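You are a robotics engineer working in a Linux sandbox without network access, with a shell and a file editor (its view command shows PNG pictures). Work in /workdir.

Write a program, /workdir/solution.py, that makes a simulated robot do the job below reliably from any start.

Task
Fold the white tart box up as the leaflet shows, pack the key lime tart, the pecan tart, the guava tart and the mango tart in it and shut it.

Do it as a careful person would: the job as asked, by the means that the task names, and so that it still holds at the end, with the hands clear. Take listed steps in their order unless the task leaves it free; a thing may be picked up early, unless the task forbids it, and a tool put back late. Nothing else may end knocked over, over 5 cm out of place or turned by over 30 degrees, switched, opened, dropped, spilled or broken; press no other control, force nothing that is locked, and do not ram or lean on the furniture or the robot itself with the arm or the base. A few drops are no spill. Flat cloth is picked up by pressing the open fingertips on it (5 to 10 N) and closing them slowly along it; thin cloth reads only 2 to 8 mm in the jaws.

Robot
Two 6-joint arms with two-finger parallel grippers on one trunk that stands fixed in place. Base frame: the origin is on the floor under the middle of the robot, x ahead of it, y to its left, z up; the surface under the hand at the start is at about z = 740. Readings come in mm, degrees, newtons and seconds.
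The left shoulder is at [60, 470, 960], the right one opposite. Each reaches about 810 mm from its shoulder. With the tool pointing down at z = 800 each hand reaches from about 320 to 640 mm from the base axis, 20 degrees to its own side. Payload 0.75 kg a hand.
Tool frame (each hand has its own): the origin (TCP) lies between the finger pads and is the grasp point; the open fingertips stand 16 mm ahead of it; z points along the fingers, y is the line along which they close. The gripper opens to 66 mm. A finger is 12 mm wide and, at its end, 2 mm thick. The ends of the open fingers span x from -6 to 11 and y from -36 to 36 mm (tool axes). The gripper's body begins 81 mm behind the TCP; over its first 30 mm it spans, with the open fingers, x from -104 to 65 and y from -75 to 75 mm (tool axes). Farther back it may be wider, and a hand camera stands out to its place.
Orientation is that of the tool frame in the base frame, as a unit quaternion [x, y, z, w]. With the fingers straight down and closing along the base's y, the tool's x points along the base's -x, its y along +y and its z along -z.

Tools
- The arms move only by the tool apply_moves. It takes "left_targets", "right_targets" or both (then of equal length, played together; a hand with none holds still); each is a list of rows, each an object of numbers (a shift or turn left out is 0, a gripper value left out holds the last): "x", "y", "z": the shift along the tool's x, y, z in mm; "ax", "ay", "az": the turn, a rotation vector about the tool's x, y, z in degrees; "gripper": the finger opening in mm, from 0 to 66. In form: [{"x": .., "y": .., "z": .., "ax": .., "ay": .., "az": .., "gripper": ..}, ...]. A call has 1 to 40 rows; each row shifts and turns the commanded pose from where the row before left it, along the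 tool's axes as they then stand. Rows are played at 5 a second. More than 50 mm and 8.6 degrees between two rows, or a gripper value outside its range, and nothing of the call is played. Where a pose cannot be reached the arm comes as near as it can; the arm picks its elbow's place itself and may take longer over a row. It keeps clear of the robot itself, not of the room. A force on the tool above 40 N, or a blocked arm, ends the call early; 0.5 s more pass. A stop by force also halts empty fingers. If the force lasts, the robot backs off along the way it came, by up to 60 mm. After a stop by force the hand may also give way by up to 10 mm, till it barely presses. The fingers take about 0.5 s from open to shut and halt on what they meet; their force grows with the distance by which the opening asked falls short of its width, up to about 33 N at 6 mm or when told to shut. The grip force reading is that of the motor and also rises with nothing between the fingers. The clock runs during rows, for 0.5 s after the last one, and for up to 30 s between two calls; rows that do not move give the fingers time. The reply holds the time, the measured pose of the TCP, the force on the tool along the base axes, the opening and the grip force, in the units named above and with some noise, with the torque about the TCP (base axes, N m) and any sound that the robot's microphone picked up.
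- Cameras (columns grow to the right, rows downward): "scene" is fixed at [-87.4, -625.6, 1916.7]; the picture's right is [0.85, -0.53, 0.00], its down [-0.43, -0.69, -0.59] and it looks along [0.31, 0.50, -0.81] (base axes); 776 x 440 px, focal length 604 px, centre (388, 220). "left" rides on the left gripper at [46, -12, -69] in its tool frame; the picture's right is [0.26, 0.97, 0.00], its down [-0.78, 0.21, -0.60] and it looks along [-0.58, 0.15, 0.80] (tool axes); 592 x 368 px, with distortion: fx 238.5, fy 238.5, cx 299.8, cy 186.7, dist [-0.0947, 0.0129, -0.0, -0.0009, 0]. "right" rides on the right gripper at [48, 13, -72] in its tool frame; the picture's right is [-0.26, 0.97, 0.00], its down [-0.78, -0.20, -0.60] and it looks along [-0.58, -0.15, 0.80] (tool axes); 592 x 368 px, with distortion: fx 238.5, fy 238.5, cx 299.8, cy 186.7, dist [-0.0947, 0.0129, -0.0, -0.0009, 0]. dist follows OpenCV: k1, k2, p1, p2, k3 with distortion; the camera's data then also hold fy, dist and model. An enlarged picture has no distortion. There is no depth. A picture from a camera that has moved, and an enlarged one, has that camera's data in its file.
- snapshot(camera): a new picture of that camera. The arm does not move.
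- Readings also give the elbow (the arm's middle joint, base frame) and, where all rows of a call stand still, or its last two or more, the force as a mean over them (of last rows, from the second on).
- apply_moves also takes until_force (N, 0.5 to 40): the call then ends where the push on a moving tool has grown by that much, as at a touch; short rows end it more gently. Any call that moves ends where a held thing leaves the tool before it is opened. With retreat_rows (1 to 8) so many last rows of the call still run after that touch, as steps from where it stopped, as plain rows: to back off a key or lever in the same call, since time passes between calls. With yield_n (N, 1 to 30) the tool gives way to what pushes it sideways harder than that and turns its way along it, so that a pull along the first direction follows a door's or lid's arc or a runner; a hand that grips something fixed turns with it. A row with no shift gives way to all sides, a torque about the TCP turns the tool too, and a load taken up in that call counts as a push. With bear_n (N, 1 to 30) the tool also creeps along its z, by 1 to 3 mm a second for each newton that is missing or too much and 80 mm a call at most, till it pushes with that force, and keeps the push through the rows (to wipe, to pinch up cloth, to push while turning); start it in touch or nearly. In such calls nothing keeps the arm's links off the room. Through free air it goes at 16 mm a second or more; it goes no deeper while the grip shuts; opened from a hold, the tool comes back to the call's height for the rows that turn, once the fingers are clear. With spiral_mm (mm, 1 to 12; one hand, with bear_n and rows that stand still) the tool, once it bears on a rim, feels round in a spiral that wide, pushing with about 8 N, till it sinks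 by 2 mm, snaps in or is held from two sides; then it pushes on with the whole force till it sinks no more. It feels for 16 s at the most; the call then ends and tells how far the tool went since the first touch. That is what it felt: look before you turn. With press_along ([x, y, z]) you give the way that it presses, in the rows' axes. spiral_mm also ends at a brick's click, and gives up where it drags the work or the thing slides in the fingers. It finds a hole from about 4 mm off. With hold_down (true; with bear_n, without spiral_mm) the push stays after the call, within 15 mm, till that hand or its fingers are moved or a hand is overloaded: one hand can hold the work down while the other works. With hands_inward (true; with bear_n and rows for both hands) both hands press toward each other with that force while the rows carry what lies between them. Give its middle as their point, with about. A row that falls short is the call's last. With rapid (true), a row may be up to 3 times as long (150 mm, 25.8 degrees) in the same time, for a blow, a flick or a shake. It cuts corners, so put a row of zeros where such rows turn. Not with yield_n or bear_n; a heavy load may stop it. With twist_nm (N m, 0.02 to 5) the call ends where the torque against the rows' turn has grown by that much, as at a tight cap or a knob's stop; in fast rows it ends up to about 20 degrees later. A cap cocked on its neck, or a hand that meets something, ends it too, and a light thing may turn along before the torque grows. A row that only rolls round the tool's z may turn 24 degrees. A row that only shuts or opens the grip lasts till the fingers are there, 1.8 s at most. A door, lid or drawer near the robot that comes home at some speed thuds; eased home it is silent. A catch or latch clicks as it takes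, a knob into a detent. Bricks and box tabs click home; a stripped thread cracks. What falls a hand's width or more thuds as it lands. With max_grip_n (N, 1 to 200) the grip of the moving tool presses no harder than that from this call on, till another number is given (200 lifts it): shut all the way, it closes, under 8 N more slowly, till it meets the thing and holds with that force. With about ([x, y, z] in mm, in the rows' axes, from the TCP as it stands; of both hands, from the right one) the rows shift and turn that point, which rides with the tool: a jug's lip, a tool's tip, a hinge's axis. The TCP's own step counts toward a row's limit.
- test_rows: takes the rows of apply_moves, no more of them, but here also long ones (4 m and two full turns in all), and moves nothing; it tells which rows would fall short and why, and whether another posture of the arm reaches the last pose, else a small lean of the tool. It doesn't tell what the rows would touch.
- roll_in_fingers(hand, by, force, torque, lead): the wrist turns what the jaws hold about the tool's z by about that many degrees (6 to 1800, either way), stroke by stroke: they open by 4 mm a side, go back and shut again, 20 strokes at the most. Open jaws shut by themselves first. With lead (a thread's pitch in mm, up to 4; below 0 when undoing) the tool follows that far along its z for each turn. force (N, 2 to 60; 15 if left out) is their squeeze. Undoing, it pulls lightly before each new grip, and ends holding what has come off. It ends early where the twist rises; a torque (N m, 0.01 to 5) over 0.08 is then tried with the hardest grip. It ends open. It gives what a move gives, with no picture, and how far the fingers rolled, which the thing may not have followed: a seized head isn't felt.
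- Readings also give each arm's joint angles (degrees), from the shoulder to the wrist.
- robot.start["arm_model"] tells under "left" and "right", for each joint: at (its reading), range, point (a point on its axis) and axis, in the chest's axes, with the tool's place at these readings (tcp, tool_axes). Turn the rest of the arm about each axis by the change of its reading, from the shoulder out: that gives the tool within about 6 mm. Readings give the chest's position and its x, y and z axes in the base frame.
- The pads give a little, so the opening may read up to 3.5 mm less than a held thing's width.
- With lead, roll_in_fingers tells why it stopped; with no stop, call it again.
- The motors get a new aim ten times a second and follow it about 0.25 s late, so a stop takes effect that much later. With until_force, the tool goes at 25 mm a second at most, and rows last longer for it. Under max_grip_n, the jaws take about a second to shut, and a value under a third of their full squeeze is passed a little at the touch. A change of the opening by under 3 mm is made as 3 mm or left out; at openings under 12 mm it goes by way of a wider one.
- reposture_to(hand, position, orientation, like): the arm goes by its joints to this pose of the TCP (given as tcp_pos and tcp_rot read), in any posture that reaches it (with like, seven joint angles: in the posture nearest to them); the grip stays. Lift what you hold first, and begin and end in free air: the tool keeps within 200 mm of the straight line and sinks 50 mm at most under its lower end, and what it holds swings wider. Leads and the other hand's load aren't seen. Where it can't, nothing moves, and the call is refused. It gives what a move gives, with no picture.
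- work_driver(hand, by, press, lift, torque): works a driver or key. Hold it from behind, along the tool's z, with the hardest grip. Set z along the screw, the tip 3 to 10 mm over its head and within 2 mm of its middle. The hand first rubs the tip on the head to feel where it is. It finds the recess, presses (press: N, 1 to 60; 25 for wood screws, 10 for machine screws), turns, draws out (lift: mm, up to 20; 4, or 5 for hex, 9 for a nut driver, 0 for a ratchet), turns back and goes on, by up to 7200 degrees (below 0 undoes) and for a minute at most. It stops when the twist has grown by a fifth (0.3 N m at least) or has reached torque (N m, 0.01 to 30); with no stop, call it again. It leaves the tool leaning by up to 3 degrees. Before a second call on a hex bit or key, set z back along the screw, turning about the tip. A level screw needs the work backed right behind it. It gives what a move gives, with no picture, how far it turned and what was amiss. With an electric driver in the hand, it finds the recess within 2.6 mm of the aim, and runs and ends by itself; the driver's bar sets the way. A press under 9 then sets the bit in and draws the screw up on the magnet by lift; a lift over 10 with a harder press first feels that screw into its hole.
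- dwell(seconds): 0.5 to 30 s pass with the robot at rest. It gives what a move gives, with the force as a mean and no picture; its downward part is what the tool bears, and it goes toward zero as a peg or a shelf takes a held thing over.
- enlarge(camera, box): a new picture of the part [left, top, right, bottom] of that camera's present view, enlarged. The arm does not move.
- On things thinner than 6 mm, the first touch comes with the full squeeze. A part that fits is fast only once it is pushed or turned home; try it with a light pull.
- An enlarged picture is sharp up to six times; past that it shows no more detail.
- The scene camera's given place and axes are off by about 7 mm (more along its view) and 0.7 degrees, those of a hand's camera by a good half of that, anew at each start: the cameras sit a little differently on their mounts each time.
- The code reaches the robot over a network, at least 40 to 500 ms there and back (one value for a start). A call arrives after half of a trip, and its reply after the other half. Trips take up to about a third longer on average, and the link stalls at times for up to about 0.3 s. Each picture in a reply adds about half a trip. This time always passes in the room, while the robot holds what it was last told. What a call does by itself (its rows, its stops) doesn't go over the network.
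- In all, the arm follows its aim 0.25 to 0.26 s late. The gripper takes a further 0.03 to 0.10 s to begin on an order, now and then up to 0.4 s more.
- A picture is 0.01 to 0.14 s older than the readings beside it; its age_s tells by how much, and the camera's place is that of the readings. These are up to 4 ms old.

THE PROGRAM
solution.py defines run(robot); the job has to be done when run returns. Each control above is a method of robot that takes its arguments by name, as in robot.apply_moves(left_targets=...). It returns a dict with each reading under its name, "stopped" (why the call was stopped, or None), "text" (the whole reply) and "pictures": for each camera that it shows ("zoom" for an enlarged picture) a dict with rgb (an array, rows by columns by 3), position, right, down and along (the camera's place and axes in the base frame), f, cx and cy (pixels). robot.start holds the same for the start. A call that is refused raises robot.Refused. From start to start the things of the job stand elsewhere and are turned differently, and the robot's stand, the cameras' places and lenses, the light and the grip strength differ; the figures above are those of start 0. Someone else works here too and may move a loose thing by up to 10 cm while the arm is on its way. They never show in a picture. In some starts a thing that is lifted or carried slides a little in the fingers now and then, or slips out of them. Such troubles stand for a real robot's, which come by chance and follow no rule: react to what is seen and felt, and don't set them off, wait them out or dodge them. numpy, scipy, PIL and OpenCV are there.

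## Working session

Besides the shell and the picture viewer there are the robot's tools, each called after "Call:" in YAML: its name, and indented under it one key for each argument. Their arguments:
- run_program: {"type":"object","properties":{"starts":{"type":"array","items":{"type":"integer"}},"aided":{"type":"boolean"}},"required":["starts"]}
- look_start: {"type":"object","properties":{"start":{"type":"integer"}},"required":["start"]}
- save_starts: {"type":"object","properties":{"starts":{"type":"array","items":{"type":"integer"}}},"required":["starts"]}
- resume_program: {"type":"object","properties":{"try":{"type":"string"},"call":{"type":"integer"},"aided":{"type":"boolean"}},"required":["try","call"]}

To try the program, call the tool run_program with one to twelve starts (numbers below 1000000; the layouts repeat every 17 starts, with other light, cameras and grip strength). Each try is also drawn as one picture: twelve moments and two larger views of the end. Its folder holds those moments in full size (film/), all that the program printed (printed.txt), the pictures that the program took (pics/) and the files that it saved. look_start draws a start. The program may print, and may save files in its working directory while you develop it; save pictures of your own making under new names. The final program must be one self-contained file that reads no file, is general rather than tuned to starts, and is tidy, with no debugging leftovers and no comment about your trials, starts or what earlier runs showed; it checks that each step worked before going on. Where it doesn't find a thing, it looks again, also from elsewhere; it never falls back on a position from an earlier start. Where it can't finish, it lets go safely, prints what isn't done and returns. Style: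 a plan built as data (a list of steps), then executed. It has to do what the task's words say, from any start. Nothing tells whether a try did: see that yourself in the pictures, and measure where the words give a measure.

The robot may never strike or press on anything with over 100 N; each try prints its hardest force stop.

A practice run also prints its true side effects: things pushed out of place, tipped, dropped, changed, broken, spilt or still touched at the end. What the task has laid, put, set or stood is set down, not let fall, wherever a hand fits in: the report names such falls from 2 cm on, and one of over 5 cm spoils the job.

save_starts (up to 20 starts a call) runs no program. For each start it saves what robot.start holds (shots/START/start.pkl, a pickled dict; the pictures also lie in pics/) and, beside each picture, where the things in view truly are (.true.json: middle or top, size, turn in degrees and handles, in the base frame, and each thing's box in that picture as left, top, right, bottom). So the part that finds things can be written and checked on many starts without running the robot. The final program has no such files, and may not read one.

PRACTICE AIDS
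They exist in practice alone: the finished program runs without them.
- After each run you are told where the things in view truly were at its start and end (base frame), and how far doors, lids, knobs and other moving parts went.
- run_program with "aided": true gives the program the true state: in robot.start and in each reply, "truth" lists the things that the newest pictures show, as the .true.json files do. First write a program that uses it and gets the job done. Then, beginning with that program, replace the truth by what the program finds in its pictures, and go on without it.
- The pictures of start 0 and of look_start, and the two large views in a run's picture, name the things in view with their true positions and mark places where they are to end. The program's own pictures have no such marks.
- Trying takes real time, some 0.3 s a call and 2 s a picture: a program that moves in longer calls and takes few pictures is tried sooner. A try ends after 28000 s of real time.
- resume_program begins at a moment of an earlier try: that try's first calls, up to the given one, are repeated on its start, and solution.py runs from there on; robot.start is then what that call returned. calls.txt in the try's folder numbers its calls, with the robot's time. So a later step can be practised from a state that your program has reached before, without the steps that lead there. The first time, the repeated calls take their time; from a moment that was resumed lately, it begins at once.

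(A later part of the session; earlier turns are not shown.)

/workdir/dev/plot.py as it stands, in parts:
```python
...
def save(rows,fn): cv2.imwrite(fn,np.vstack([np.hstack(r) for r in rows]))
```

View /workdir/runs/083_start7002/film.png

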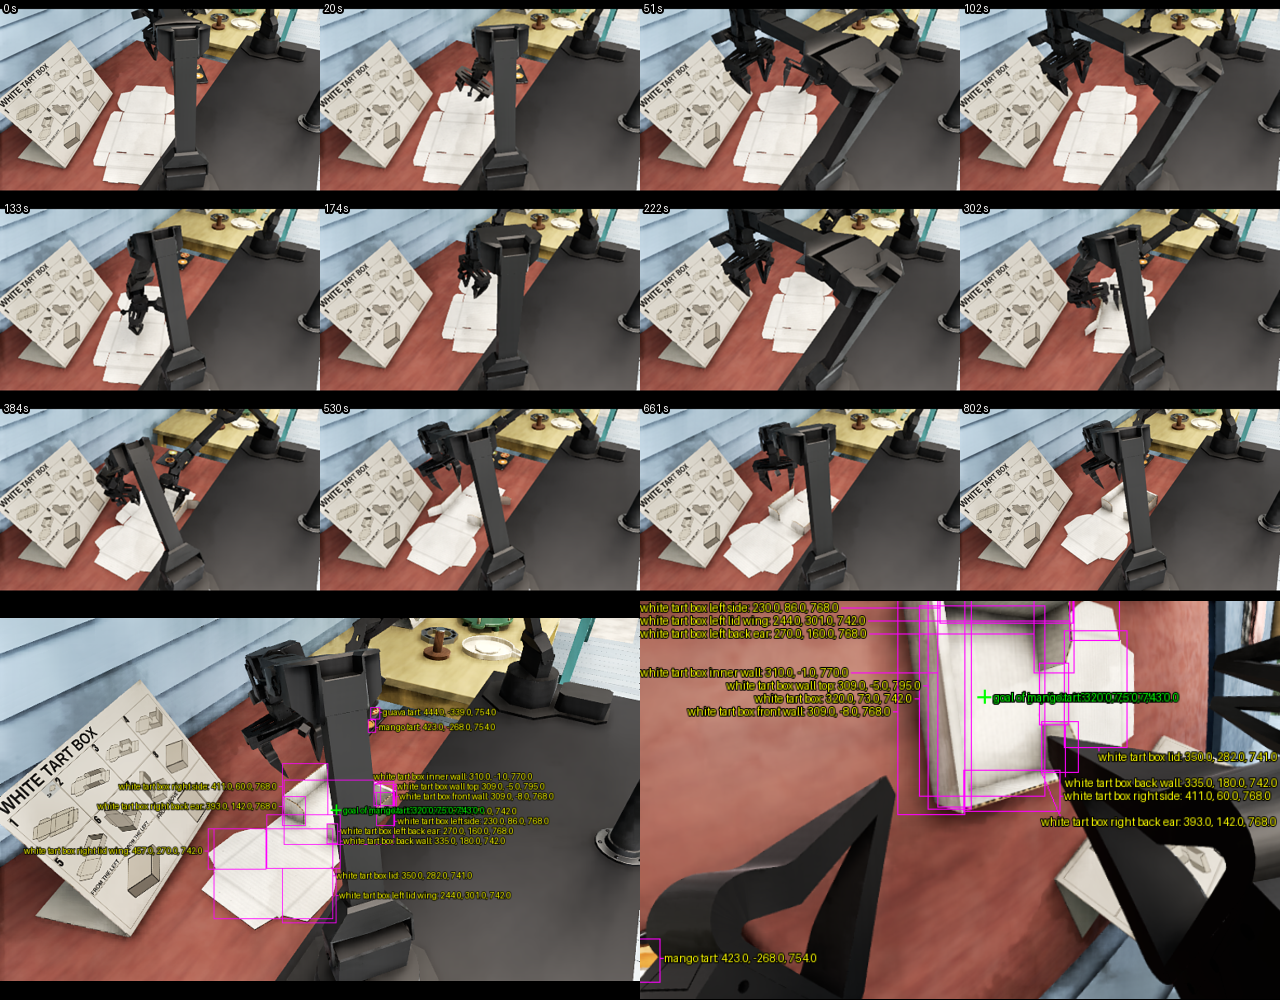

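```bash
cd /workdir; grep -n "" runs/081_start7002/calls.txt | sed -n '255,420p' | cut -c1-200; ls runs/081_start7002/pics/*.png | tail -60
```

```text
255:255 651.8 s apply_moves
256:256 653.5 s apply_moves
257:257 653.8 s snapshot
258:258 654.4 s snapshot
259:259 656.2 s apply_moves
260:260 657.3 s apply_moves
261:261 657.6 s snapshot
262:262 658.2 s snapshot
263:263 662.5 s apply_moves
264:264 666.2 s apply_moves
265:265 666.5 s snapshot
266:266 668.1 s apply_moves
267:267 670.1 s apply_moves
268:268 677.5 s apply_moves
269:269 677.8 s snapshot
270:270 679.7 s apply_moves
271:271 681.3 s apply_moves
272:272 688.3 s apply_moves
273:273 693.1 s dwell
274:274 696.2 s apply_moves
275:275 697.8 s apply_moves
276:276 699.2 s apply_moves
277:277 701.1 s apply_moves
278:278 706.4 s apply_moves
279:279 708.7 s apply_moves
280:280 709.0 s snapshot
281:281 709.6 s snapshot
282:282 712.6 s apply_moves
283:283 712.9 s snapshot
284:284 714.8 s apply_moves
285:285 717.5 s apply_moves
286:286 721.8 s apply_moves
287:287 722.1 s snapshot
288:288 723.9 s apply_moves
289:289 726.9 s apply_moves
290:290 731.2 s apply_moves
291:291 733.8 s apply_moves
292:292 736.1 s apply_moves
293:293 740.5 s apply_moves
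294:294 743.4 s dwell
295:295 747.3 s apply_moves
296:296 750.1 s apply_moves
297:297 753.3 s apply_moves
298:298 755.4 s apply_moves
299:299 755.7 s snapshot
300:300 756.3 s snapshot
301:301 759.2 s apply_moves
302:302 759.5 s snapshot
303:303 761.4 s apply_moves
304:304 764.1 s apply_moves
305:305 767.2 s apply_moves
306:306 768.2 s apply_moves
307:307 772.2 s apply_moves
308:308 777.1 s apply_moves
309:309 780.7 s apply_moves
310:310 784.5 s apply_moves
311:311 787.9 s apply_moves
312:312 790.7 s apply_moves
313:313 793.7 s apply_moves
314:314 796.6 s apply_moves
315:315 798.5 s apply_moves
316:316 798.9 s snapshot
317:317 799.4 s snapshot
318:318 803.9 s apply_moves
319:319 804.2 s snapshot
320:320 806.0 s apply_moves
321:321 808.6 s apply_moves
322:322 810.7 s apply_moves
323:323 812.0 s apply_moves
324:324 814.2 s apply_moves
325:325 817.6 s apply_moves
326:326 820.6 s apply_moves
327:327 824.2 s apply_moves
328:328 827.1 s apply_moves
329:329 829.9 s apply_moves
330:330 832.8 s apply_moves
331:331 835.9 s apply_moves
332:332 837.9 s apply_moves
333:333 838.3 s snapshot
334:334 838.9 s snapshot
335:335 843.4 s apply_moves
336:336 843.7 s snapshot
337:337 845.5 s apply_moves
338:338 848.1 s apply_moves
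339:339 850.2 s apply_moves
340:340 851.6 s apply_moves
341:341 853.9 s apply_moves
342:342 855.7 s apply_moves
343:343 857.8 s apply_moves
344:344 860.7 s apply_moves
345:345 862.7 s apply_moves
346:346 863.8 s apply_moves
347:347 866.8 s apply_moves
348:348 871.0 s apply_moves
349:349 874.0 s apply_moves
350:350 876.9 s apply_moves
351:351 880.0 s apply_moves
352:352 882.9 s apply_moves
353:353 884.9 s apply_moves
354:354 885.3 s snapshot
355:355 885.9 s snapshot
356:356 890.4 s apply_moves
357:357 892.8 s apply_moves
358:358 893.1 s snapshot
359:359 893.7 s snapshot
360:360 899.4 s apply_moves
361:361 901.5 s apply_moves
362:362 901.8 s snapshot
363:363 902.4 s snapshot
364:364 906.6 s apply_moves
365:365 907.7 s apply_moves
366:366 908.0 s snapshot
367:367 908.6 s snapshot
368:368 914.5 s apply_moves
369:369 916.6 s apply_moves
370:370 916.9 s snapshot
371:371 918.9 s apply_moves
372:372 919.2 s snapshot
373:373 921.2 s apply_moves
374:374 921.6 s snapshot
375:375 923.5 s apply_moves
376:376 923.9 s snapshot
377:377 925.8 s apply_moves
378:378 926.1 s snapshot
379:379 929.3 s apply_moves
runs/081_start7002/pics/173_left.png
runs/081_start7002/pics/183_right.png
runs/081_start7002/pics/184_left.png
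runs/081_start7002/pics/188_left.png
runs/081_start7002/pics/198_right.png
runs/081_start7002/pics/199_left.png
runs/081_start7002/pics/202_right.png
runs/081_start7002/pics/203_left.png
runs/081_start7002/pics/205_right.png
runs/081_start7002/pics/209_left.png
runs/081_start7002/pics/222_right.png
runs/081_start7002/pics/223_left.png
runs/081_start7002/pics/226_left.png
runs/081_start7002/pics/236_right.png
runs/081_start7002/pics/237_left.png
runs/081_start7002/pics/240_right.png
runs/081_start7002/pics/241_left.png
runs/081_start7002/pics/244_right.png
runs/081_start7002/pics/248_left.png
runs/081_start7002/pics/260_right.png
runs/081_start7002/pics/261_left.png
runs/081_start7002/pics/264_right.png
runs/081_start7002/pics/265_left.png
runs/081_start7002/pics/267_right.png
runs/081_start7002/pics/272_left.png
runs/081_start7002/pics/283_right.png
runs/081_start7002/pics/284_left.png
runs/081_start7002/pics/288_left.png
runs/081_start7002/pics/298_right.png
runs/081_start7002/pics/299_left.png
runs/081_start7002/pics/302_right.png
runs/081_start7002/pics/303_left.png
runs/081_start7002/pics/306_right.png
runs/081_start7002/pics/311_left.png
runs/081_start7002/pics/323_right.png
runs/081_start7002/pics/324_left.png
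runs/081_start7002/pics/326_left.png
runs/081_start7002/pics/330_right.png
runs/081_start7002/pics/343_right.png
runs/081_start7002/pics/344_left.png
runs/081_start7002/pics/346_left.png
runs/081_start7002/pics/361_right.png
runs/081_start7002/pics/362_left.png
runs/081_start7002/pics/364_left.png
runs/081_start7002/pics/379_right.png
runs/081_start7002/pics/380_left.png
runs/081_start7002/pics/382_left.png
runs/081_start7002/pics/401_right.png
runs/081_start7002/pics/402_left.png
runs/081_start7002/pics/405_right.png
runs/081_start7002/pics/406_left.png
runs/081_start7002/pics/409_right.png
runs/081_start7002/pics/410_left.png
runs/081_start7002/pics/413_right.png
runs/081_start7002/pics/414_left.png
runs/081_start7002/pics/417_right.png
runs/081_start7002/pics/419_right.png
runs/081_start7002/pics/422_right.png
runs/081_start7002/pics/424_right.png
runs/081_start7002/pics/426_right.png
```

```bash
cd /workdir; cat src/b_vision.py
```

```text
# ---------------------------------------------------------------- pictures

def camera_axes(picture):
    return turn(rotvec(np.column_stack([picture[k] for k in ('right', 'down', 'along')])))


# What makes a thing stand out from its surroundings, given red, green and blue.
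FEATURES = {'card': lambda r, g, b: (g + b - r) / 2,
            'paper': lambda r, g, b: np.minimum(g, b) - 2 * np.maximum(b - r - 10, 0) - np.maximum(r - g, 0),
            'pastry': lambda r, g, b: g - b,
            'not table': lambda r, g, b: 100 * np.clip(1 - (r - g) / (0.35 * r + 10), 0, 1)}
FLOOR = 12.
DIRECTIONS = 16


class View:
    """A picture, the pose of its camera, and which of its pixels the robot leaves open."""

    def __init__(self, picture, pose, in_the_way, side=None, q=None):
        self.rgb = np.asarray(picture['rgb'], np.float32)
        (self.p, self.R), self.side, self.q = pose, side, q
        self.f = np.array([picture['f'], picture.get('fy', picture['f'])], float)
        self.c = np.array([picture['cx'], picture['cy']], float) - 0.5
        self.dist = np.array(picture.get('dist', np.zeros(5)), float)
        self.maps = {}
        height, width = self.rgb.shape[:2]
        grid = np.stack(np.meshgrid(np.arange(2, width, 4.), np.arange(2, height, 4.)), -1)
        rays = self.rays(grid.reshape(-1, 2))
        hidden = np.any([s.blocks(self.p, rays) for s in in_the_way], 0).reshape(grid.shape[:2]).astype(np.uint8)
        hidden = cv2.dilate(hidden, np.ones((3, 3)))
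        self.open = 1 - cv2.resize(hidden, (width, height), interpolation=cv2.INTER_NEAREST)
        self.open[:4] = self.open[-4:] = self.open[:, :4] = self.open[:, -4:] = 0

    def pixels(self, local):
        z = np.maximum(local[..., 2], 1e-3)
        x, y = local[..., 0] / z, local[..., 1] / z
        k1, k2, p1, p2, k3 = self.dist
        r = np.minimum(x * x + y * y, 6.)
        bent = [x * k + 2 * p1 * x * y + p2 * (r + 2 * x * x), y * k + p1 * (r + 2 * y * y) + 2 * p2 * x * y]
        return np.stack(bent, -1) * self.f + self.c

    def project(self, points, pose=None):
        p, R = pose or (self.p, self.R)
        return self.pixels((points - p) @ R)

    def edges(self, points, tangents, pose=None):
        """Where an outline that runs anticlockwise lies in the picture, and its outward normals there."""
        uv = self.project(points, pose)
        t = self.project(points + tangents, pose) - uv
        return uv, t[..., ::-1] * [-1, 1] / (np.linalg.norm(t, axis=-1, keepdims=True) + 1e-9)

    def rays(self, uv):
        guess = np.clip((uv - self.c) / self.f, -3, 3)
        for _ in range(8):
            local = np.column_stack([guess, np.ones(len(guess))])
            guess = np.clip(guess + (uv - self.pixels(local)) / self.f, -3, 3)
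        return local @ self.R.T

    def cells(self, uv):
        height, width = self.open.shape
        return np.clip(uv[..., 1] + 0.5, 0, height - 1).astype(int), np.clip(uv[..., 0] + 0.5, 0, width - 1).astype(int)

    def shows(self, uv):
        return self.open[self.cells(uv)] > 0

    def feature(self, name):
        if name not in self.maps:
            self.maps[name] = np.maximum(FEATURES[name](*cv2.split(cv2.GaussianBlur(self.rgb, (0, 0), 0.6))), 0)
        return self.maps[name]

    def votes(self, name, radius):
        """For each direction and pixel: how much speaks for an edge within a radius, where the feature ends."""
        if (name, radius) not in self.maps:
            F = self.feature(name)
            gx, gy = cv2.Sobel(F, cv2.CV_32F, 1, 0) / 8, cv2.Sobel(F, cv2.CV_32F, 0, 1) / 8
            drop = 3 * np.hypot(gx, gy) / (cv2.dilate(F, np.ones((5, 5))) + FLOOR)
            strength = np.clip((drop - 0.25) / 0.3, 0, 1) * self.open
            heading = np.degrees(np.arctan2(-gy, -gx))
            disc = cv2.getStructuringElement(cv2.MORPH_ELLIPSE, (2 * radius + 1,) * 2)
            edges = (strength * (np.abs(wrap(heading - k * 360 / DIRECTIONS)) < 24) for k in range(DIRECTIONS))
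            spread = (cv2.GaussianBlur(cv2.dilate(some, disc), (0, 0), 0.6 * radius) for some in edges)
            self.maps[name, radius] = np.array([(some - 0.35) * self.open for some in spread], np.float16)
        return self.maps[name, radius]

    def score(self, name, radius, points, tangents):
        uv, n = self.edges(points, tangents)
        k = np.rint(np.arctan2(n[..., 1], n[..., 0]) * DIRECTIONS / (2 * np.pi)).astype(int) % DIRECTIONS
        return self.votes(name, radius)[(k,) + self.cells(uv)].sum(-1, dtype=float)

    def match(self, name, uv, normals, reach):
        """Searches along each normal for the place where the feature ends: whether it is there, and the place."""
        s = np.arange(-reach - 3, reach + 3.01, 0.5)
        line = np.clip(uv[:, None] + normals[:, None] * s[:, None], -99, 9999).astype(np.float32)
        F = cv2.remap(self.feature(name), line[..., 0], line[..., 1], cv2.INTER_LINEAR)
        k, rows = np.arange(6, len(s) - 6), np.arange(len(uv))[:, None]
        drop = (F[:, k - 3] - F[:, k + 3]) * self.shows(line[:, k])
        relative = drop / (F[:, k - 3] + FLOOR)
        best = (np.sqrt(np.maximum(drop * relative, 0)) * (relative > 0.3) * (1 - 0.5 * np.abs(s[k]) / reach)).argmax(1)
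        near = k[best][:, None] + np.arange(-4, 5)
        weight = np.maximum(F[rows, near - 1] - F[rows, near + 1], 0) ** 2 + 1e-9
        offset = (weight * s[near]).sum(1) / weight.sum(1)
        return relative[rows[:, 0], best] > 0.3, uv + normals * offset[:, None]


# ---------------------------------------------------------------- the things

def along_outline(corners, spacing):
    """Evenly spaced points on a closed outline, with its direction at each."""
    corners, points, tangents = np.array(corners, float), [], []
    for a, b in zip(corners, np.roll(corners, -1, 0)):
        count = int(round(np.linalg.norm(b - a) / spacing))
        points += [a + (b - a) * (k + 0.5) / count for k in range(count)]
        tangents += [unit(b - a)] * count
    return np.array(points), np.array(tangents)


class Outline:
    """A rigid thing, known by an outline that runs anticlockwise as the cameras see it."""

    def __init__(self, feature, corners, spacing):
        self.feature = feature
        self.points, self.tangents = along_outline(corners, spacing)

    def choose(self, view, state):
        return np.arange(len(self.points))

    def place(self, state, chosen):
        R, origin = placed(state)
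        return self.points[chosen] @ R.T + origin, self.tangents[chosen] @ R.T


TART = Outline('pastry', [(24.6 * cs(a)[0], 24.6 * cs(a)[1], 22) for a in range(0, 360, 10)], 4)
TIN = Outline('not table', [(85, -85, 5), (85, 85, 5), (-85, 85, 5), (-85, -85, 5)], 8)
LEAFLET = Outline('paper', [(0, 212, 1), (0, -212, 1), (146, -212, 267), (146, 212, 267)], 10)


def leaflet_solids(state):
    R, origin = placed(state)
    return [solid(R @ rot(Y, 28.7), origin, ((0, -213, 0), (170, 213, 305)))]


def tin_solids(state):
    return [solid(*placed(state), ((-85, -85, -60), (85, 85, 8)), ((-68, -68, 0), (68, 68, 25)))]


CARD = 3.  # its thickness
SIDE_X, WING_X, FRONT_Y, BACK_Y = 91.4, 86.8, -83.2, 79.8  # creases, from the middle of the base
WALL, LID = 53.1, 153.1  # from crease to crease
TABLE_EDGE = (180, 240)  # the least and greatest x at which the table may begin
TABLE_END = 700.  # it reaches at least this far to the left


def box_panels():
    """name: (parent, a point on the crease, its axis, outline), in the blank's axes: x across, y toward the lid."""
    def whole(*half):
        return list(half) + [(-x, y) for x, y in half[::-1]]
    panels = {'base': (None, None, None, whole((SIDE_X, FRONT_Y), (SIDE_X, BACK_Y))),
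              'front': ('base', (0, FRONT_Y), -X, whole((92.6, -136.2), (92.6, FRONT_Y))),
              'rim': ('front', (0, -136.2), -X, whole((88.4, -143.1), (88.4, -136.2))),
              'inner': ('rim', (0, -143.1), -X, whole((32.8, -192.7), (34.8, -195.6), (65.8, -195.6), (67.8, -192.7),
                                                      (85.6, -192.7), (88.4, -143.1))),
              'back': ('base', (0, BACK_Y), X, whole((91.2, BACK_Y), (91.2, 132.9))),
              'lid': ('back', (0, 132.9), X, whole((87.3, 132.9), (87.3, 286))),
              'flap': ('lid', (0, 286), X, whole((82, 286), (70.3, 331.2)))}
    for s in (1, -1):
        def own(*points):
            return [(s * x, y) for x, y in points[::s]]
        panels['side', s] = ('base', (s * SIDE_X, 0), -s * Y,
                             own((SIDE_X, -80.2), (144.2, -80.2), (144.2, 76.6), (SIDE_X, 76.6)))
        panels['ear', s, -1] = (('side', s), (0, -80), -X,
                                own((94.7, -138.7), (132, -138.7), (142, -119), (142, -80), (94.7, -80)))
        panels['ear', s, 1] = (('side', s), (0, 76.4), X,
                               own((94.7, 76.4), (142, 76.4), (142, 116.7), (132.3, 136.7), (94.7, 136.7)))
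        panels['wing', s] = ('lid', (s * WING_X, 0), -s * Y,
                             own((WING_X, 139.3), (97.7, 142.6), (104.5, 147.5), (114, 159), (122.3, 172),
                                 (131.1, 188.4), (131.1, 262), (WING_X, 278.8)))
    return panels


class Card:
    """The box: panels on creases. Its state holds x, y, yaw and, under each panel's name, the angle of its crease."""
    feature = 'card'

    def __init__(self):
        self.panels = box_panels()
        self.names = list(self.panels)
        self.labels = np.full((1200, 640), -1, np.int16)
        samples = []
        for k, (*_, corners) in enumerate(self.panels.values()):
            cv2.fillPoly(self.labels, [np.rint((np.array(corners) + (160, 220)) * 32).astype(np.int32)], k, shift=4)
            points, tangents = along_outline([c + (0,) for c in corners], 5)
            samples.append((np.full(len(points), k), points, tangents))
        self.panel, self.points, self.tangents = map(np.concatenate, zip(*samples))
        self.cut = self.label(self.points + 1.2 * np.cross(self.tangents, Z)) < 0

    def label(self, points):
        return self.labels[np.clip(np.rint((points[..., 1] + 220) * 2), 0, 1199).astype(int),
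                           np.clip(np.rint((points[..., 0] + 160) * 2), 0, 639).astype(int)]

    def beyond(self, crease):
        """The panels that turn with a crease."""
        out = [crease]
        for name, (parent, *_) in self.panels.items():
            if parent in out:
                out.append(name)
        return out

    def fold(self, state):
        """For each panel, the turn and shift that take it from the flat blank to where it is."""
        out = {'base': placed(state)}
        for name, (parent, point, axis, _) in self.panels.items():
            if parent:
                (R, origin), Q, hinge = out[parent], rot(axis, state.get(name, 0.)), np.r_[point, CARD / 2]
                out[name] = R @ Q, origin + R @ (hinge - Q @ hinge)
        return map(np.array, zip(*out.values()))

    def solids(self, state):
        return [solid(R, origin, (np.r_[np.min(panel[3], 0), 0], np.r_[np.max(panel[3], 0), CARD]))
                for R, origin, panel in zip(*self.fold(state), self.panels.values())]

    def edge(self, state):
        index = np.arange(0, len(self.points), 2)
        return self.place(state, np.column_stack([index, 0 * index]))[0]

    def choose(self, view, state):
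        """The stretches of edge that should stand out in a view: against the table, or by their brown cut."""
        R, origin = self.fold(state)
        eye = np.einsum('kji,kj->ki', R, view.p - origin)
        above = eye[self.panel, 2] > CARD / 2
        chosen = np.column_stack([np.arange(len(above)), above])
        points, tangents = self.place(state, chosen)
        uv, n = view.edges(points, tangents)

        def first_panel(pixels):
            rays = np.einsum('kji,nj->kni', R, view.rays(pixels))
            faces = np.where(eye[:, 2] > CARD / 2, CARD, 0)
            depth = (faces - eye[:, 2])[:, None] / np.where(rays[..., 2] == 0, 1e-9, rays[..., 2])
            hit = (self.label(eye[:, None] + rays * depth[..., None]) == np.arange(len(R))[:, None]) & (depth > 0)
            depth = np.where(hit, depth, np.inf)
            return depth.argmin(0), depth.min(0)
        inside, depth_inside = first_panel(uv - 2 * n)
        depth_outside = first_panel(uv + 4 * n)[1]
        other_face = self.place(state, np.column_stack([chosen[:, 0], ~above]))[0]
        cut_shows = self.cut & (((view.project(other_face) - uv) * n).sum(1) > 1.5)
        behind = depth_outside > (points - view.p) @ view.R[:, 2] + 6
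        rays = points - view.p
        before_end = rays[:, 1] * (view.p[2] - TABLE) < (view.p[1] - TABLE_END) * rays[:, 2]
        over_table = before_end & (points[:, 0] > TABLE_EDGE[0])
        stands_out = np.where(np.isinf(depth_outside), over_table, cut_shows & behind)
        return chosen[(inside == self.panel) & np.isfinite(depth_inside) & stands_out]

    def place(self, state, chosen):
        (R, origin), (index, above) = self.fold(state), chosen.T
        k = self.panel[index]
        points = np.einsum('nij,nj->ni', R[k], self.points[index] + np.outer(above, CARD * Z)) + origin[k]
        return points, np.einsum('nij,nj->ni', R[k], self.tangents[index]) * (2 * above - 1)[:, None]

    def among(self, chosen, names):
        return np.isin(self.panel[chosen[:, 0]], [self.names.index(name) for name in names])


BOX = Card()
CREASE_RANGES = {'side': (0, 104), 'ear': (-60, 100), 'front': (0, 100),
                 'back': (0, 92), 'wing': (0, 112), 'flap': (0, 72)}


# ---------------------------------------------------------------- finding them

def improve(misses, z, noise, rounds):
    """Gauss-Newton steps toward small misses, of which those far above the noise count little, and small values z."""
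    for _ in range(rounds):
        miss = misses(z)
        slopes = np.column_stack([(misses(z + 1e-3 * way) - miss) / 1e-3 for way in np.eye(len(z))])
        weighted = slopes.T / (noise ** 2 + miss ** 2) / 4
        z = z - np.linalg.solve(weighted @ slopes + np.eye(len(z)), weighted @ miss + z)
    return z


def radius_for(view, state, step):
    return int(np.clip(0.6 * step * view.f[0] / np.linalg.norm(view.p - placed(state)[1]) + 1, 2, 12))


def score_places(thing, views, state, spread, step, yaws, most=160):
    """Scores a grid of places round a state: (scores, their x and y, their yaw)."""
    axes = [np.arange(-(reach // step), reach // step + 1) * step for reach in spread]
    places = spot(state) + np.stack(np.meshgrid(*axes), -1).reshape(-1, 2)
    shifts = np.column_stack([places, np.zeros(len(places))])[:, None]
    scores = np.zeros((len(yaws), len(places)))
    for view in views:
        chosen = thing.choose(view, state)
        chosen = chosen[::len(chosen) // most + 1]
        for k, yaw in enumerate(yaws):
            points, tangents = thing.place({**state, 'x': 0, 'y': 0, 'yaw': yaw}, chosen)
            scores[k] += view.score(thing.feature, radius_for(view, state, step), points + shifts, tangents)
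    return scores, places


def search(thing, views, state, spread, step, turns):
    yaws = state['yaw'] + np.asarray(turns, float)
    scores, places = score_places(thing, views, state, spread, step, yaws)
    k, j = np.unravel_index(scores.argmax(), scores.shape)
    return {**state, 'x': places[j, 0], 'y': places[j, 1], 'yaw': wrap(yaws[k])}


def likely_angles(state, crease):
    """The angles to try for a crease. Rim and inner wall curl alike, and the lid swings with the back wall."""
    if crease == 'lid':
        return [{'back': back, 'lid': lid, 'flap': state['flap'] and (90 if back + lid > 160 else 50)}
                for back in range(3, 94, 5) for lid in range(2, 98, 5)]
    curls = [{'rim': angle, 'inner': angle} for angle in (0, 45, 60, 90)] if crease == 'front' else [{}]
    least, most = CREASE_RANGES[crease if isinstance(crease, str) else crease[0]]
    return [{crease: angle, **curl} for angle in range(least, most + 1, 4) for curl in curls]


def search_crease(views, state, crease):
    panels = BOX.beyond('back' if crease == 'lid' else crease)

    def score(view, option):
        chosen = BOX.choose(view, option)
        return view.score('card', 3, *BOX.place(option, chosen[BOX.among(chosen, panels)]))
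    options = ({**state, **angles} for angles in likely_angles(state, crease))
    return max(options, key=lambda option: sum(score(view, option) for view in views))


Match = namedtuple('Match', 'view chosen found uv normals')
Fit = namedtuple('Fit', 'state share count matches')


def refine(thing, views, state, doubts, slack=(1., 0.2), reaches=(8, 5, 3, 2)):
    """Pulls the outline onto the edges in the pictures. doubts: how far each value may be off; slack: each camera."""
    scale = np.r_[list(doubts.values()), np.tile(np.repeat(slack, 3), len(views))]

    def unpack(z):
        x = z * scale
        poses = [(view.p + e[:3], turn(e[3:]) @ view.R) for view, e in zip(views, x[len(doubts):].reshape(-1, 6))]
        return {**state, **{name: state.get(name, 0.) + change for name, change in zip(doubts, x)}}, poses

    def misses(z):
        now, poses = unpack(z)
        return [((m.view.project(thing.place(now, m.chosen)[0], pose) - m.uv) * m.normals).sum(1)
                for m, pose in zip(matches, poses)]

    def found_misses(z):
        return np.concatenate([some[m.found] for some, m in zip(misses(z), matches)])

    z = np.zeros(len(scale))
    for reach in reaches:
        (now, poses), matches = unpack(z), []
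        for view, pose in zip(views, poses):
            chosen = thing.choose(view, now)
            uv, normals = view.edges(*thing.place(now, chosen), pose)
            chosen, uv, normals = (some[view.shows(uv)] for some in (chosen, uv, normals))
            found, uv = view.match(thing.feature, uv, normals, reach) if len(uv) else (np.zeros(0, bool), uv)
            matches.append(Match(view, chosen, found, uv, normals))
        z = improve(found_misses, z, reach / 4, 3)
    matches = [m._replace(found=m.found & (np.abs(miss) < 1.3)) for m, miss in zip(matches, misses(z))]
    found = np.concatenate([m.found for m in matches])
    return Fit(unpack(z)[0], found.sum() / max(len(found), 1), found.sum(), matches)


def support(fit, panels):
    """How many of the edge points of some panels were found, and what share of those looked for."""
    found = np.concatenate([m.found[BOX.among(m.chosen, panels)] for m in fit.matches])
    return found.sum(), found.sum() / max(len(found), 1)


def match_blank(view, state):
    """The flat blank's edges against the table, in a view whose pose is only roughly known; None if too few show."""
    options = []
    for tilt in itertools.product((0, -4, 4), repeat=2):
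        tilted = copy.copy(view)
        tilted.R = view.R @ turn((*tilt, 0))
        rough = search(BOX, [tilted], state, (140, 140), 10, range(-20, 21, 4))
        match = refine(BOX, [tilted], rough, {'x': 10, 'y': 10, 'yaw': 4}, (8, 3), (14, 9, 5, 3, 2)).matches[0]
        on_table = view.feature('not table')[view.cells(match.uv + 3 * match.normals)] < 60
        expected = on_table | (BOX.place(state, match.chosen)[0][:, 0] > TABLE_EDGE[1])
        share, found = (match.found & expected).sum() / max(expected.sum(), 1), match.found & on_table
        if share > 0.75 and found.sum() > 40:
            options.append((found.sum() * share ** 2, match._replace(found=found)))
            if share > 0.9:
                break
    view.maps.clear()
    return max(options, key=lambda option: option[0])[1] if options else None


def find_tarts(view, around, spread):
    """The tarts that a view shows round a place, best first."""
    (scores,), places = score_places(TART, [view], {**around, 'yaw': 0}, spread, 4, [0])
    tarts = []
    while scores.max() > 4 and len(tarts) < 6:
        x, y = places[scores.argmax()]
        scores[np.linalg.norm(places - (x, y), axis=1) < 38] = 0
        fit = refine(TART, [view], {'x': x, 'y': y, 'yaw': 0}, {'x': 10, 'y': 10}, (0.01, 0.01), (6, 4))
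        match = fit.matches[0]
        uv = view.project(TART.place(fit.state, match.chosen)[0])
        scale = view.f[0] / np.linalg.norm(view.p - placed(fit.state)[1])
        on_rim = np.linalg.norm(uv - match.uv, axis=1) < 2.2 * scale + 0.7
        if on_rim.sum() >= 18 and on_rim.mean() > 0.7:
            tarts.append({**fit.state, 'flavour': flavour(view, fit.state)})
    return tarts


def flavour(view, tart):
    """Tells the filling by differences between its colours, which glare leaves alone, measured against the crust's."""
    def colours(radii, z):
        ring = [(r * cs(a)[0], r * cs(a)[1], z) for r in radii for a in range(0, 360, 8)]
        uv = view.project(placed(tart)[1] + np.array(ring))
        return view.rgb[view.cells(uv)][view.shows(uv)]
    filling, crust = colours((11, 13, 15), 21), colours((22,), 23)
    if len(filling) < 20 or len(crust) < 10:
        return None
    red, green, blue = filling.T / max(np.percentile(crust, 60, axis=0) @ (1, 0, -1), 1)
    if np.median(red - green) < 0.19:
        return 'key lime'
    if np.percentile(green - blue, 25) > 0.35:
        return 'mango'
    return 'guava' if np.percentile(green - blue, 85) > 0.43 else 'pecan'


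ERROR_SIZES = np.repeat([3., 15, 3.5, 8, 0.4, 0.5], [6, 3, 2, 1, 3, 2])


def calibrate(arms, sightings):
    """Fits each arm's errors, and the places of the flat blank, to its edges as seen from many poses.

    sightings: for each place where the blank lay, its state and the matches made there.
    Returns the mean miss in each view, in pixels."""
    def unpack(z):
        errors = dict(zip(SIDES, z[:34].reshape(2, 17) * ERROR_SIZES))
        return errors, [{**state, 'x': state['x'] + x, 'y': state['y'] + y, 'yaw': state['yaw'] + yaw}
                        for (state, _), (x, y, yaw) in zip(sightings, z[34:].reshape(-1, 3) * (100, 100, 20))]

    def misses(z):
        (errors, states), out = unpack(z), []
        for state, seen in zip(states, edges):
            R, origin = placed(state)
            for view, points, uv, normals in seen:
                pose = arms[view.side].camera(view.q, errors[view.side])
                out.append(((view.project(points @ R.T + origin, pose) - uv) * normals).sum(1))
        return out

    flat = {'x': 0, 'y': 0, 'yaw': 0}
    edges = [[(m.view, BOX.place(flat, m.chosen[m.found])[0] - TABLE * Z, m.uv[m.found], m.normals[m.found])
              for m in matches] for _, matches in sightings]
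    z = np.concatenate([arms[side].errors / ERROR_SIZES for side in SIDES] + [np.zeros(3 * len(sightings))])
    z = improve(lambda z: np.concatenate(misses(z)), z, 1.8, 10)
    errors, states = unpack(z)
    for side in SIDES:
        arms[side].errors = errors[side]
    for (state, _), new in zip(sightings, states):
        state.update(new)
    return np.array([np.abs(some).mean() for some in misses(z)])
```

```bash
cd /workdir; cat dev/env.py | head -60; python3 - <<'E'
from PIL import Image
names=['306_right','311_left','323_right','324_left','326_left','330_right','343_right','344_left','346_left','361_right','362_left','364_left','379_right','380_left','382_left']
W,H=592,368
s=Image.new('RGB',(W*3,H*5))
for k,n in enumerate(names):
    s.paste(Image.open(f'runs/081_start7002/pics/{n}.png'),((k%3)*W,(k//3)*H))
s.resize((1332,1380)).save('/tmp/a.png')
E
```

```text
import glob,pickle,json,sys,time,os
exec(''.join(open(f).read() for f in sorted(glob.glob('/workdir/src/*.py'))))
np.set_printoptions(precision=1,suppress=True,linewidth=190)
def fmt(st): return ' '.join(f"{k if isinstance(k,str) else k[0]+''.join('+' if v>0 else '-' for v in k[1:])}={v:.1f}" for k,v in st.items() if isinstance(v,(int,float,np.floating)))
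def draw(view,items,k=1):
    im=np.ascontiguousarray(view.rgb[:,:,::-1].astype(np.uint8)); im[view.open==0]=im[view.open==0]//2+np.array([60,0,0],np.uint8)
    im=cv2.resize(im,None,fx=k,fy=k)
    for thing,st in items:
        ch=thing.choose(view,st); uv,n=view.edges(*thing.place(st,ch)); ok=view.shows(uv)
        if not ok.any(): continue
        f,m=view.match(thing.feature,uv[ok],n[ok],2)
        for p,g in zip(uv[ok],f&(np.linalg.norm(m-uv[ok],axis=1)<1.5)): cv2.circle(im,tuple(np.rint((p+.5)*k-.5).astype(int).tolist()),1,(0,255,0) if g else (255,0,255),-1)
    return im
def sheet(ims,cols,fn='/tmp/a.png',scale=1):
    ims=[cv2.resize(i,None,fx=scale,fy=scale,interpolation=cv2.INTER_AREA) for i in ims]; ims+=[ims[0]*0]*(-len(ims)%cols)
    cv2.imwrite(fn,np.vstack([np.hstack(ims[i:i+cols]) for i in range(0,len(ims),cols)]))
def load(run,n):
    d=pickle.load(open(glob.glob(f'/workdir/runs/{run}/view{n:04d}.pkl')[0],'rb')); v=View.__new__(View); v.__dict__.update(d['v'],rgb=d['rgb'].astype(np.float32),maps={}); d['view']=v; return d
def views_of(run): return [int(f[-8:-4]) for f in sorted(glob.glob(f'/workdir/runs/{run}/view*.pkl'))]
def job_at(run,n):
    k,_,arms,fields,sight,T,far=pickle.loads(pickle.load(open(f'/workdir/runs/{run}/states.pkl','rb'))[n]); j=Job.__new__(Job); j.__dict__.update(fields); j.arms={}
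    for h in SIDES: j.arms[h]=Arm.__new__(Arm); j.arms[h].__dict__.update(arms[h])
    return j
```

View /tmp/a.png

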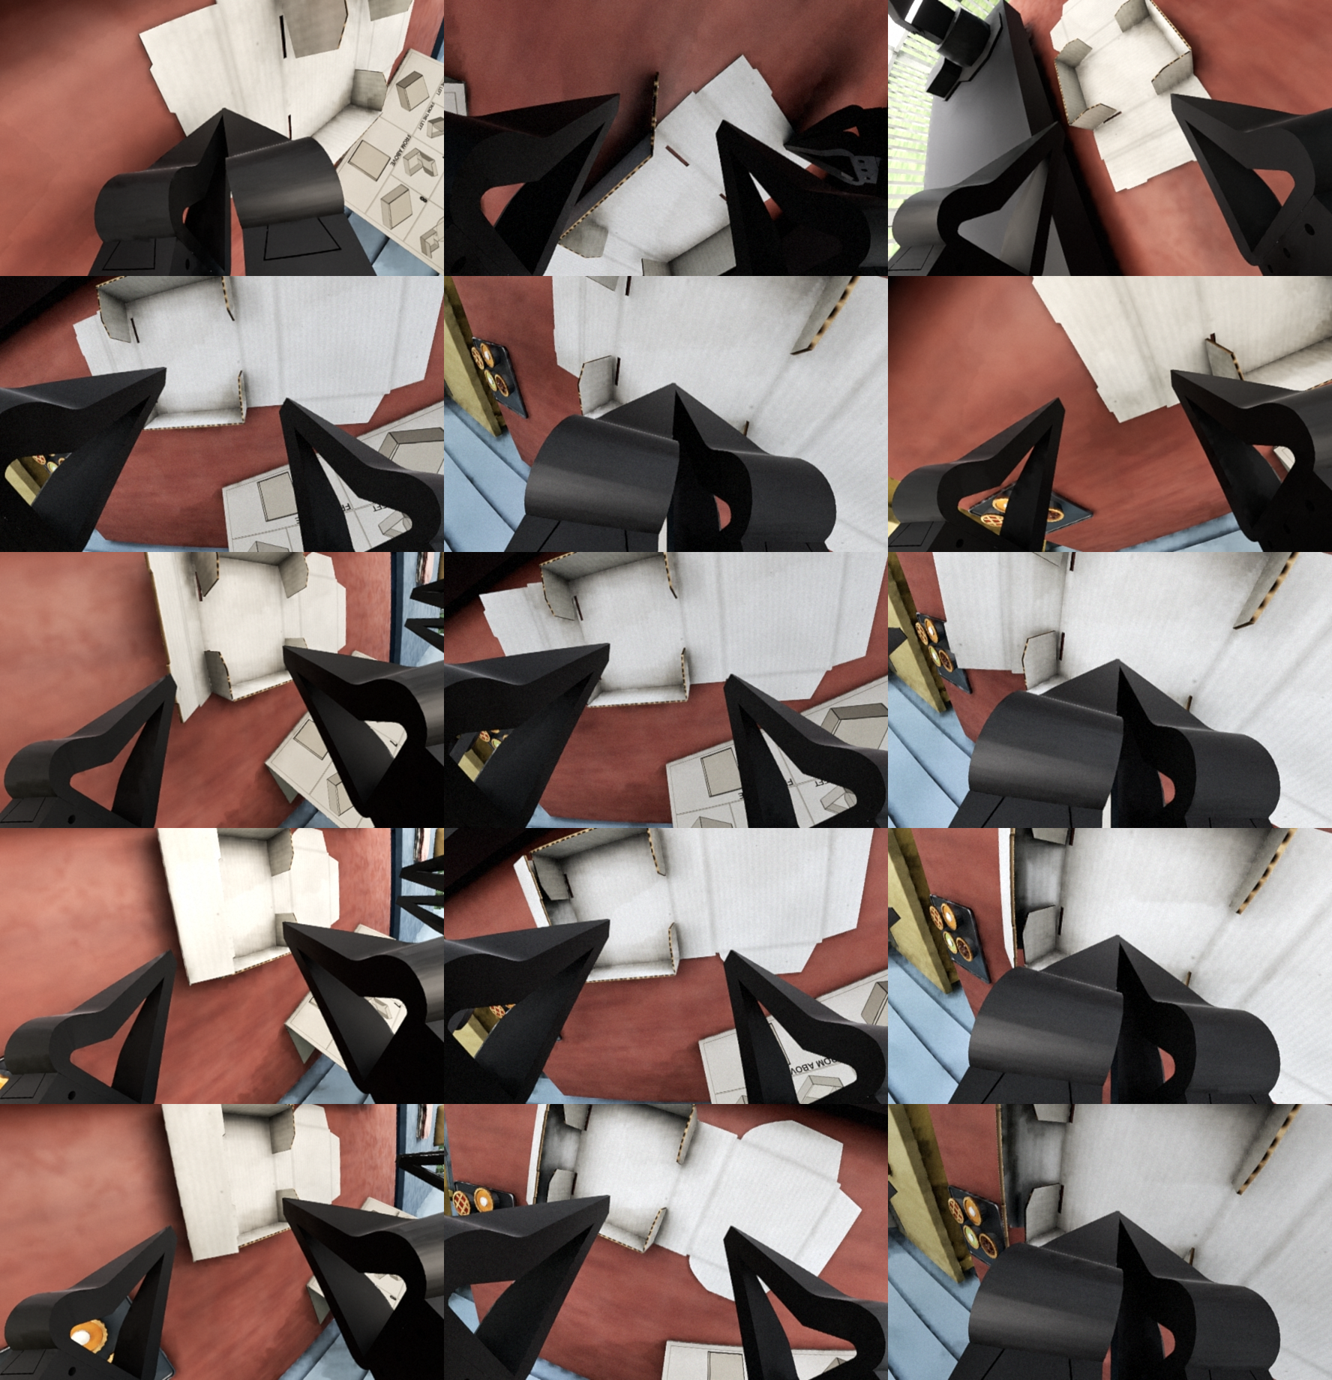

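```bash
cd /workdir; python3 - <<'E'
from PIL import Image
names=['343_right','344_left','361_right','362_left','379_right','380_left','401_right','402_left']
W,H=592,368
s=Image.new('RGB',(W*2,H*4))
for k,n in enumerate(names):
    s.paste(Image.open(f'runs/081_start7002/pics/{n}.png'),((k%2)*W,(k//2)*H))
s.resize((1480,1840)).save('/tmp/a.png')
E
cat runs/081_start7002/pics/343_right.json; sed -n 355,372p runs/083_start7002/log.txt | cut -c1-250
```

```text
{"position": [336.8, -36.7, 970.1], "right": [0.2876, 0.8003, 0.5262], "down": [0.9058, -0.4058, 0.1221], "along": [0.3111, 0.4415, -0.8416], "f": 238.5, "cx": 299.8, "cy": 186.7, "fy": 238.5, "dist": [-0.0947, 0.0129, -0.0, -0.0009, 0], "model": "radial", "age_s": 0.033}#299 t=775 TEXT ['stopped in row 20 (right hand): the held thing left the tool; the commanded pose is now the measured one']
#300 t=778    go L [ 2.9 25.   2.5] e=[-0.1  0.  -1.5] w=0.0 | front=90 rim=98 inner=38 side-=90 x=335 y=148 yaw=-9
#301 t=779    go R [  3.9 -67.4  26.8] e=[0.9 1.5 3.1] w=36.4 | front=89 rim=97 inner=33 side-=90 x=335 y=148 yaw=-9
#301 t=779    go R [  3.9 -67.4  26.8] e=[0.9 1.5 3.1] w=36.4 | front=89 rim=97 inner=33 side-=90 x=335 y=148 yaw=-9
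#302 t=782    go L [  1.6  68.9 111.5] e=[-1.4 -1.1 -3.5] w=0.0 | front=90 rim=98 inner=33 side-=90 x=335 y=148 yaw=-9
#303 t=784 TEXT ['stopped in row 4 (right hand): the held thing left the tool; the commanded pose is now the measured one']
#304 t=787    go R [   1.3 -146.8   10.2] e=[-1.7 -2.6 -7.9] w=33.3 | front=90 rim=98 inner=59 side-=90 x=322 y=75 yaw=-9
#304 t=787    go R [   1.3 -146.8   10.2] e=[-1.7 -2.6 -7.9] w=33.3 | front=90 rim=98 inner=59 side-=90 x=322 y=75 yaw=-9
#305 t=790    go R [   0.  -153.8   11.4] e=[-3.  -3.8 -6.6] w=8.4 | front=90 rim=71 inner=109 side-=90 x=320 y=76 yaw=-8
#306 t=793 TEXT ['heard: click, click']
#306 t=793    go R [   1.2 -155.5    2.2] e=[-1.8 -5.5 -0.8] w=9.0 | front=90 rim=81 inner=100 side-=90 x=320 y=74 yaw=-8
#307 t=796    go R [   2.  -151.9   82.4] e=[-1.  -1.9 -2.6] w=30.0 | front=90 rim=80 inner=99 x=321 y=75 yaw=-8
#308 t=798    go R [  43.8 -133.8  143.4] e=[ 1.3  0.7 -0.6] w=65.8 | x=321 y=75 yaw=-8
#309 t=800    go L [ 12.5  88.3 170.6] e=[-0.5  0.6 -3.9] w=66.1 | side-=90 x=321 y=75 yaw=-8
#311 t=800   fit(44) 0.88/253 x=324.5 y=75.7 yaw=-8.0 front=89.4 ['64/0.91'] err side-=-11.8 x=+3.7 y=+1.0 yaw=+0.2 0.5s
#311 t=800   -> ok 
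#311 t=800 STEP 16 click the tabs in
#311 t=800   -> ok 
```

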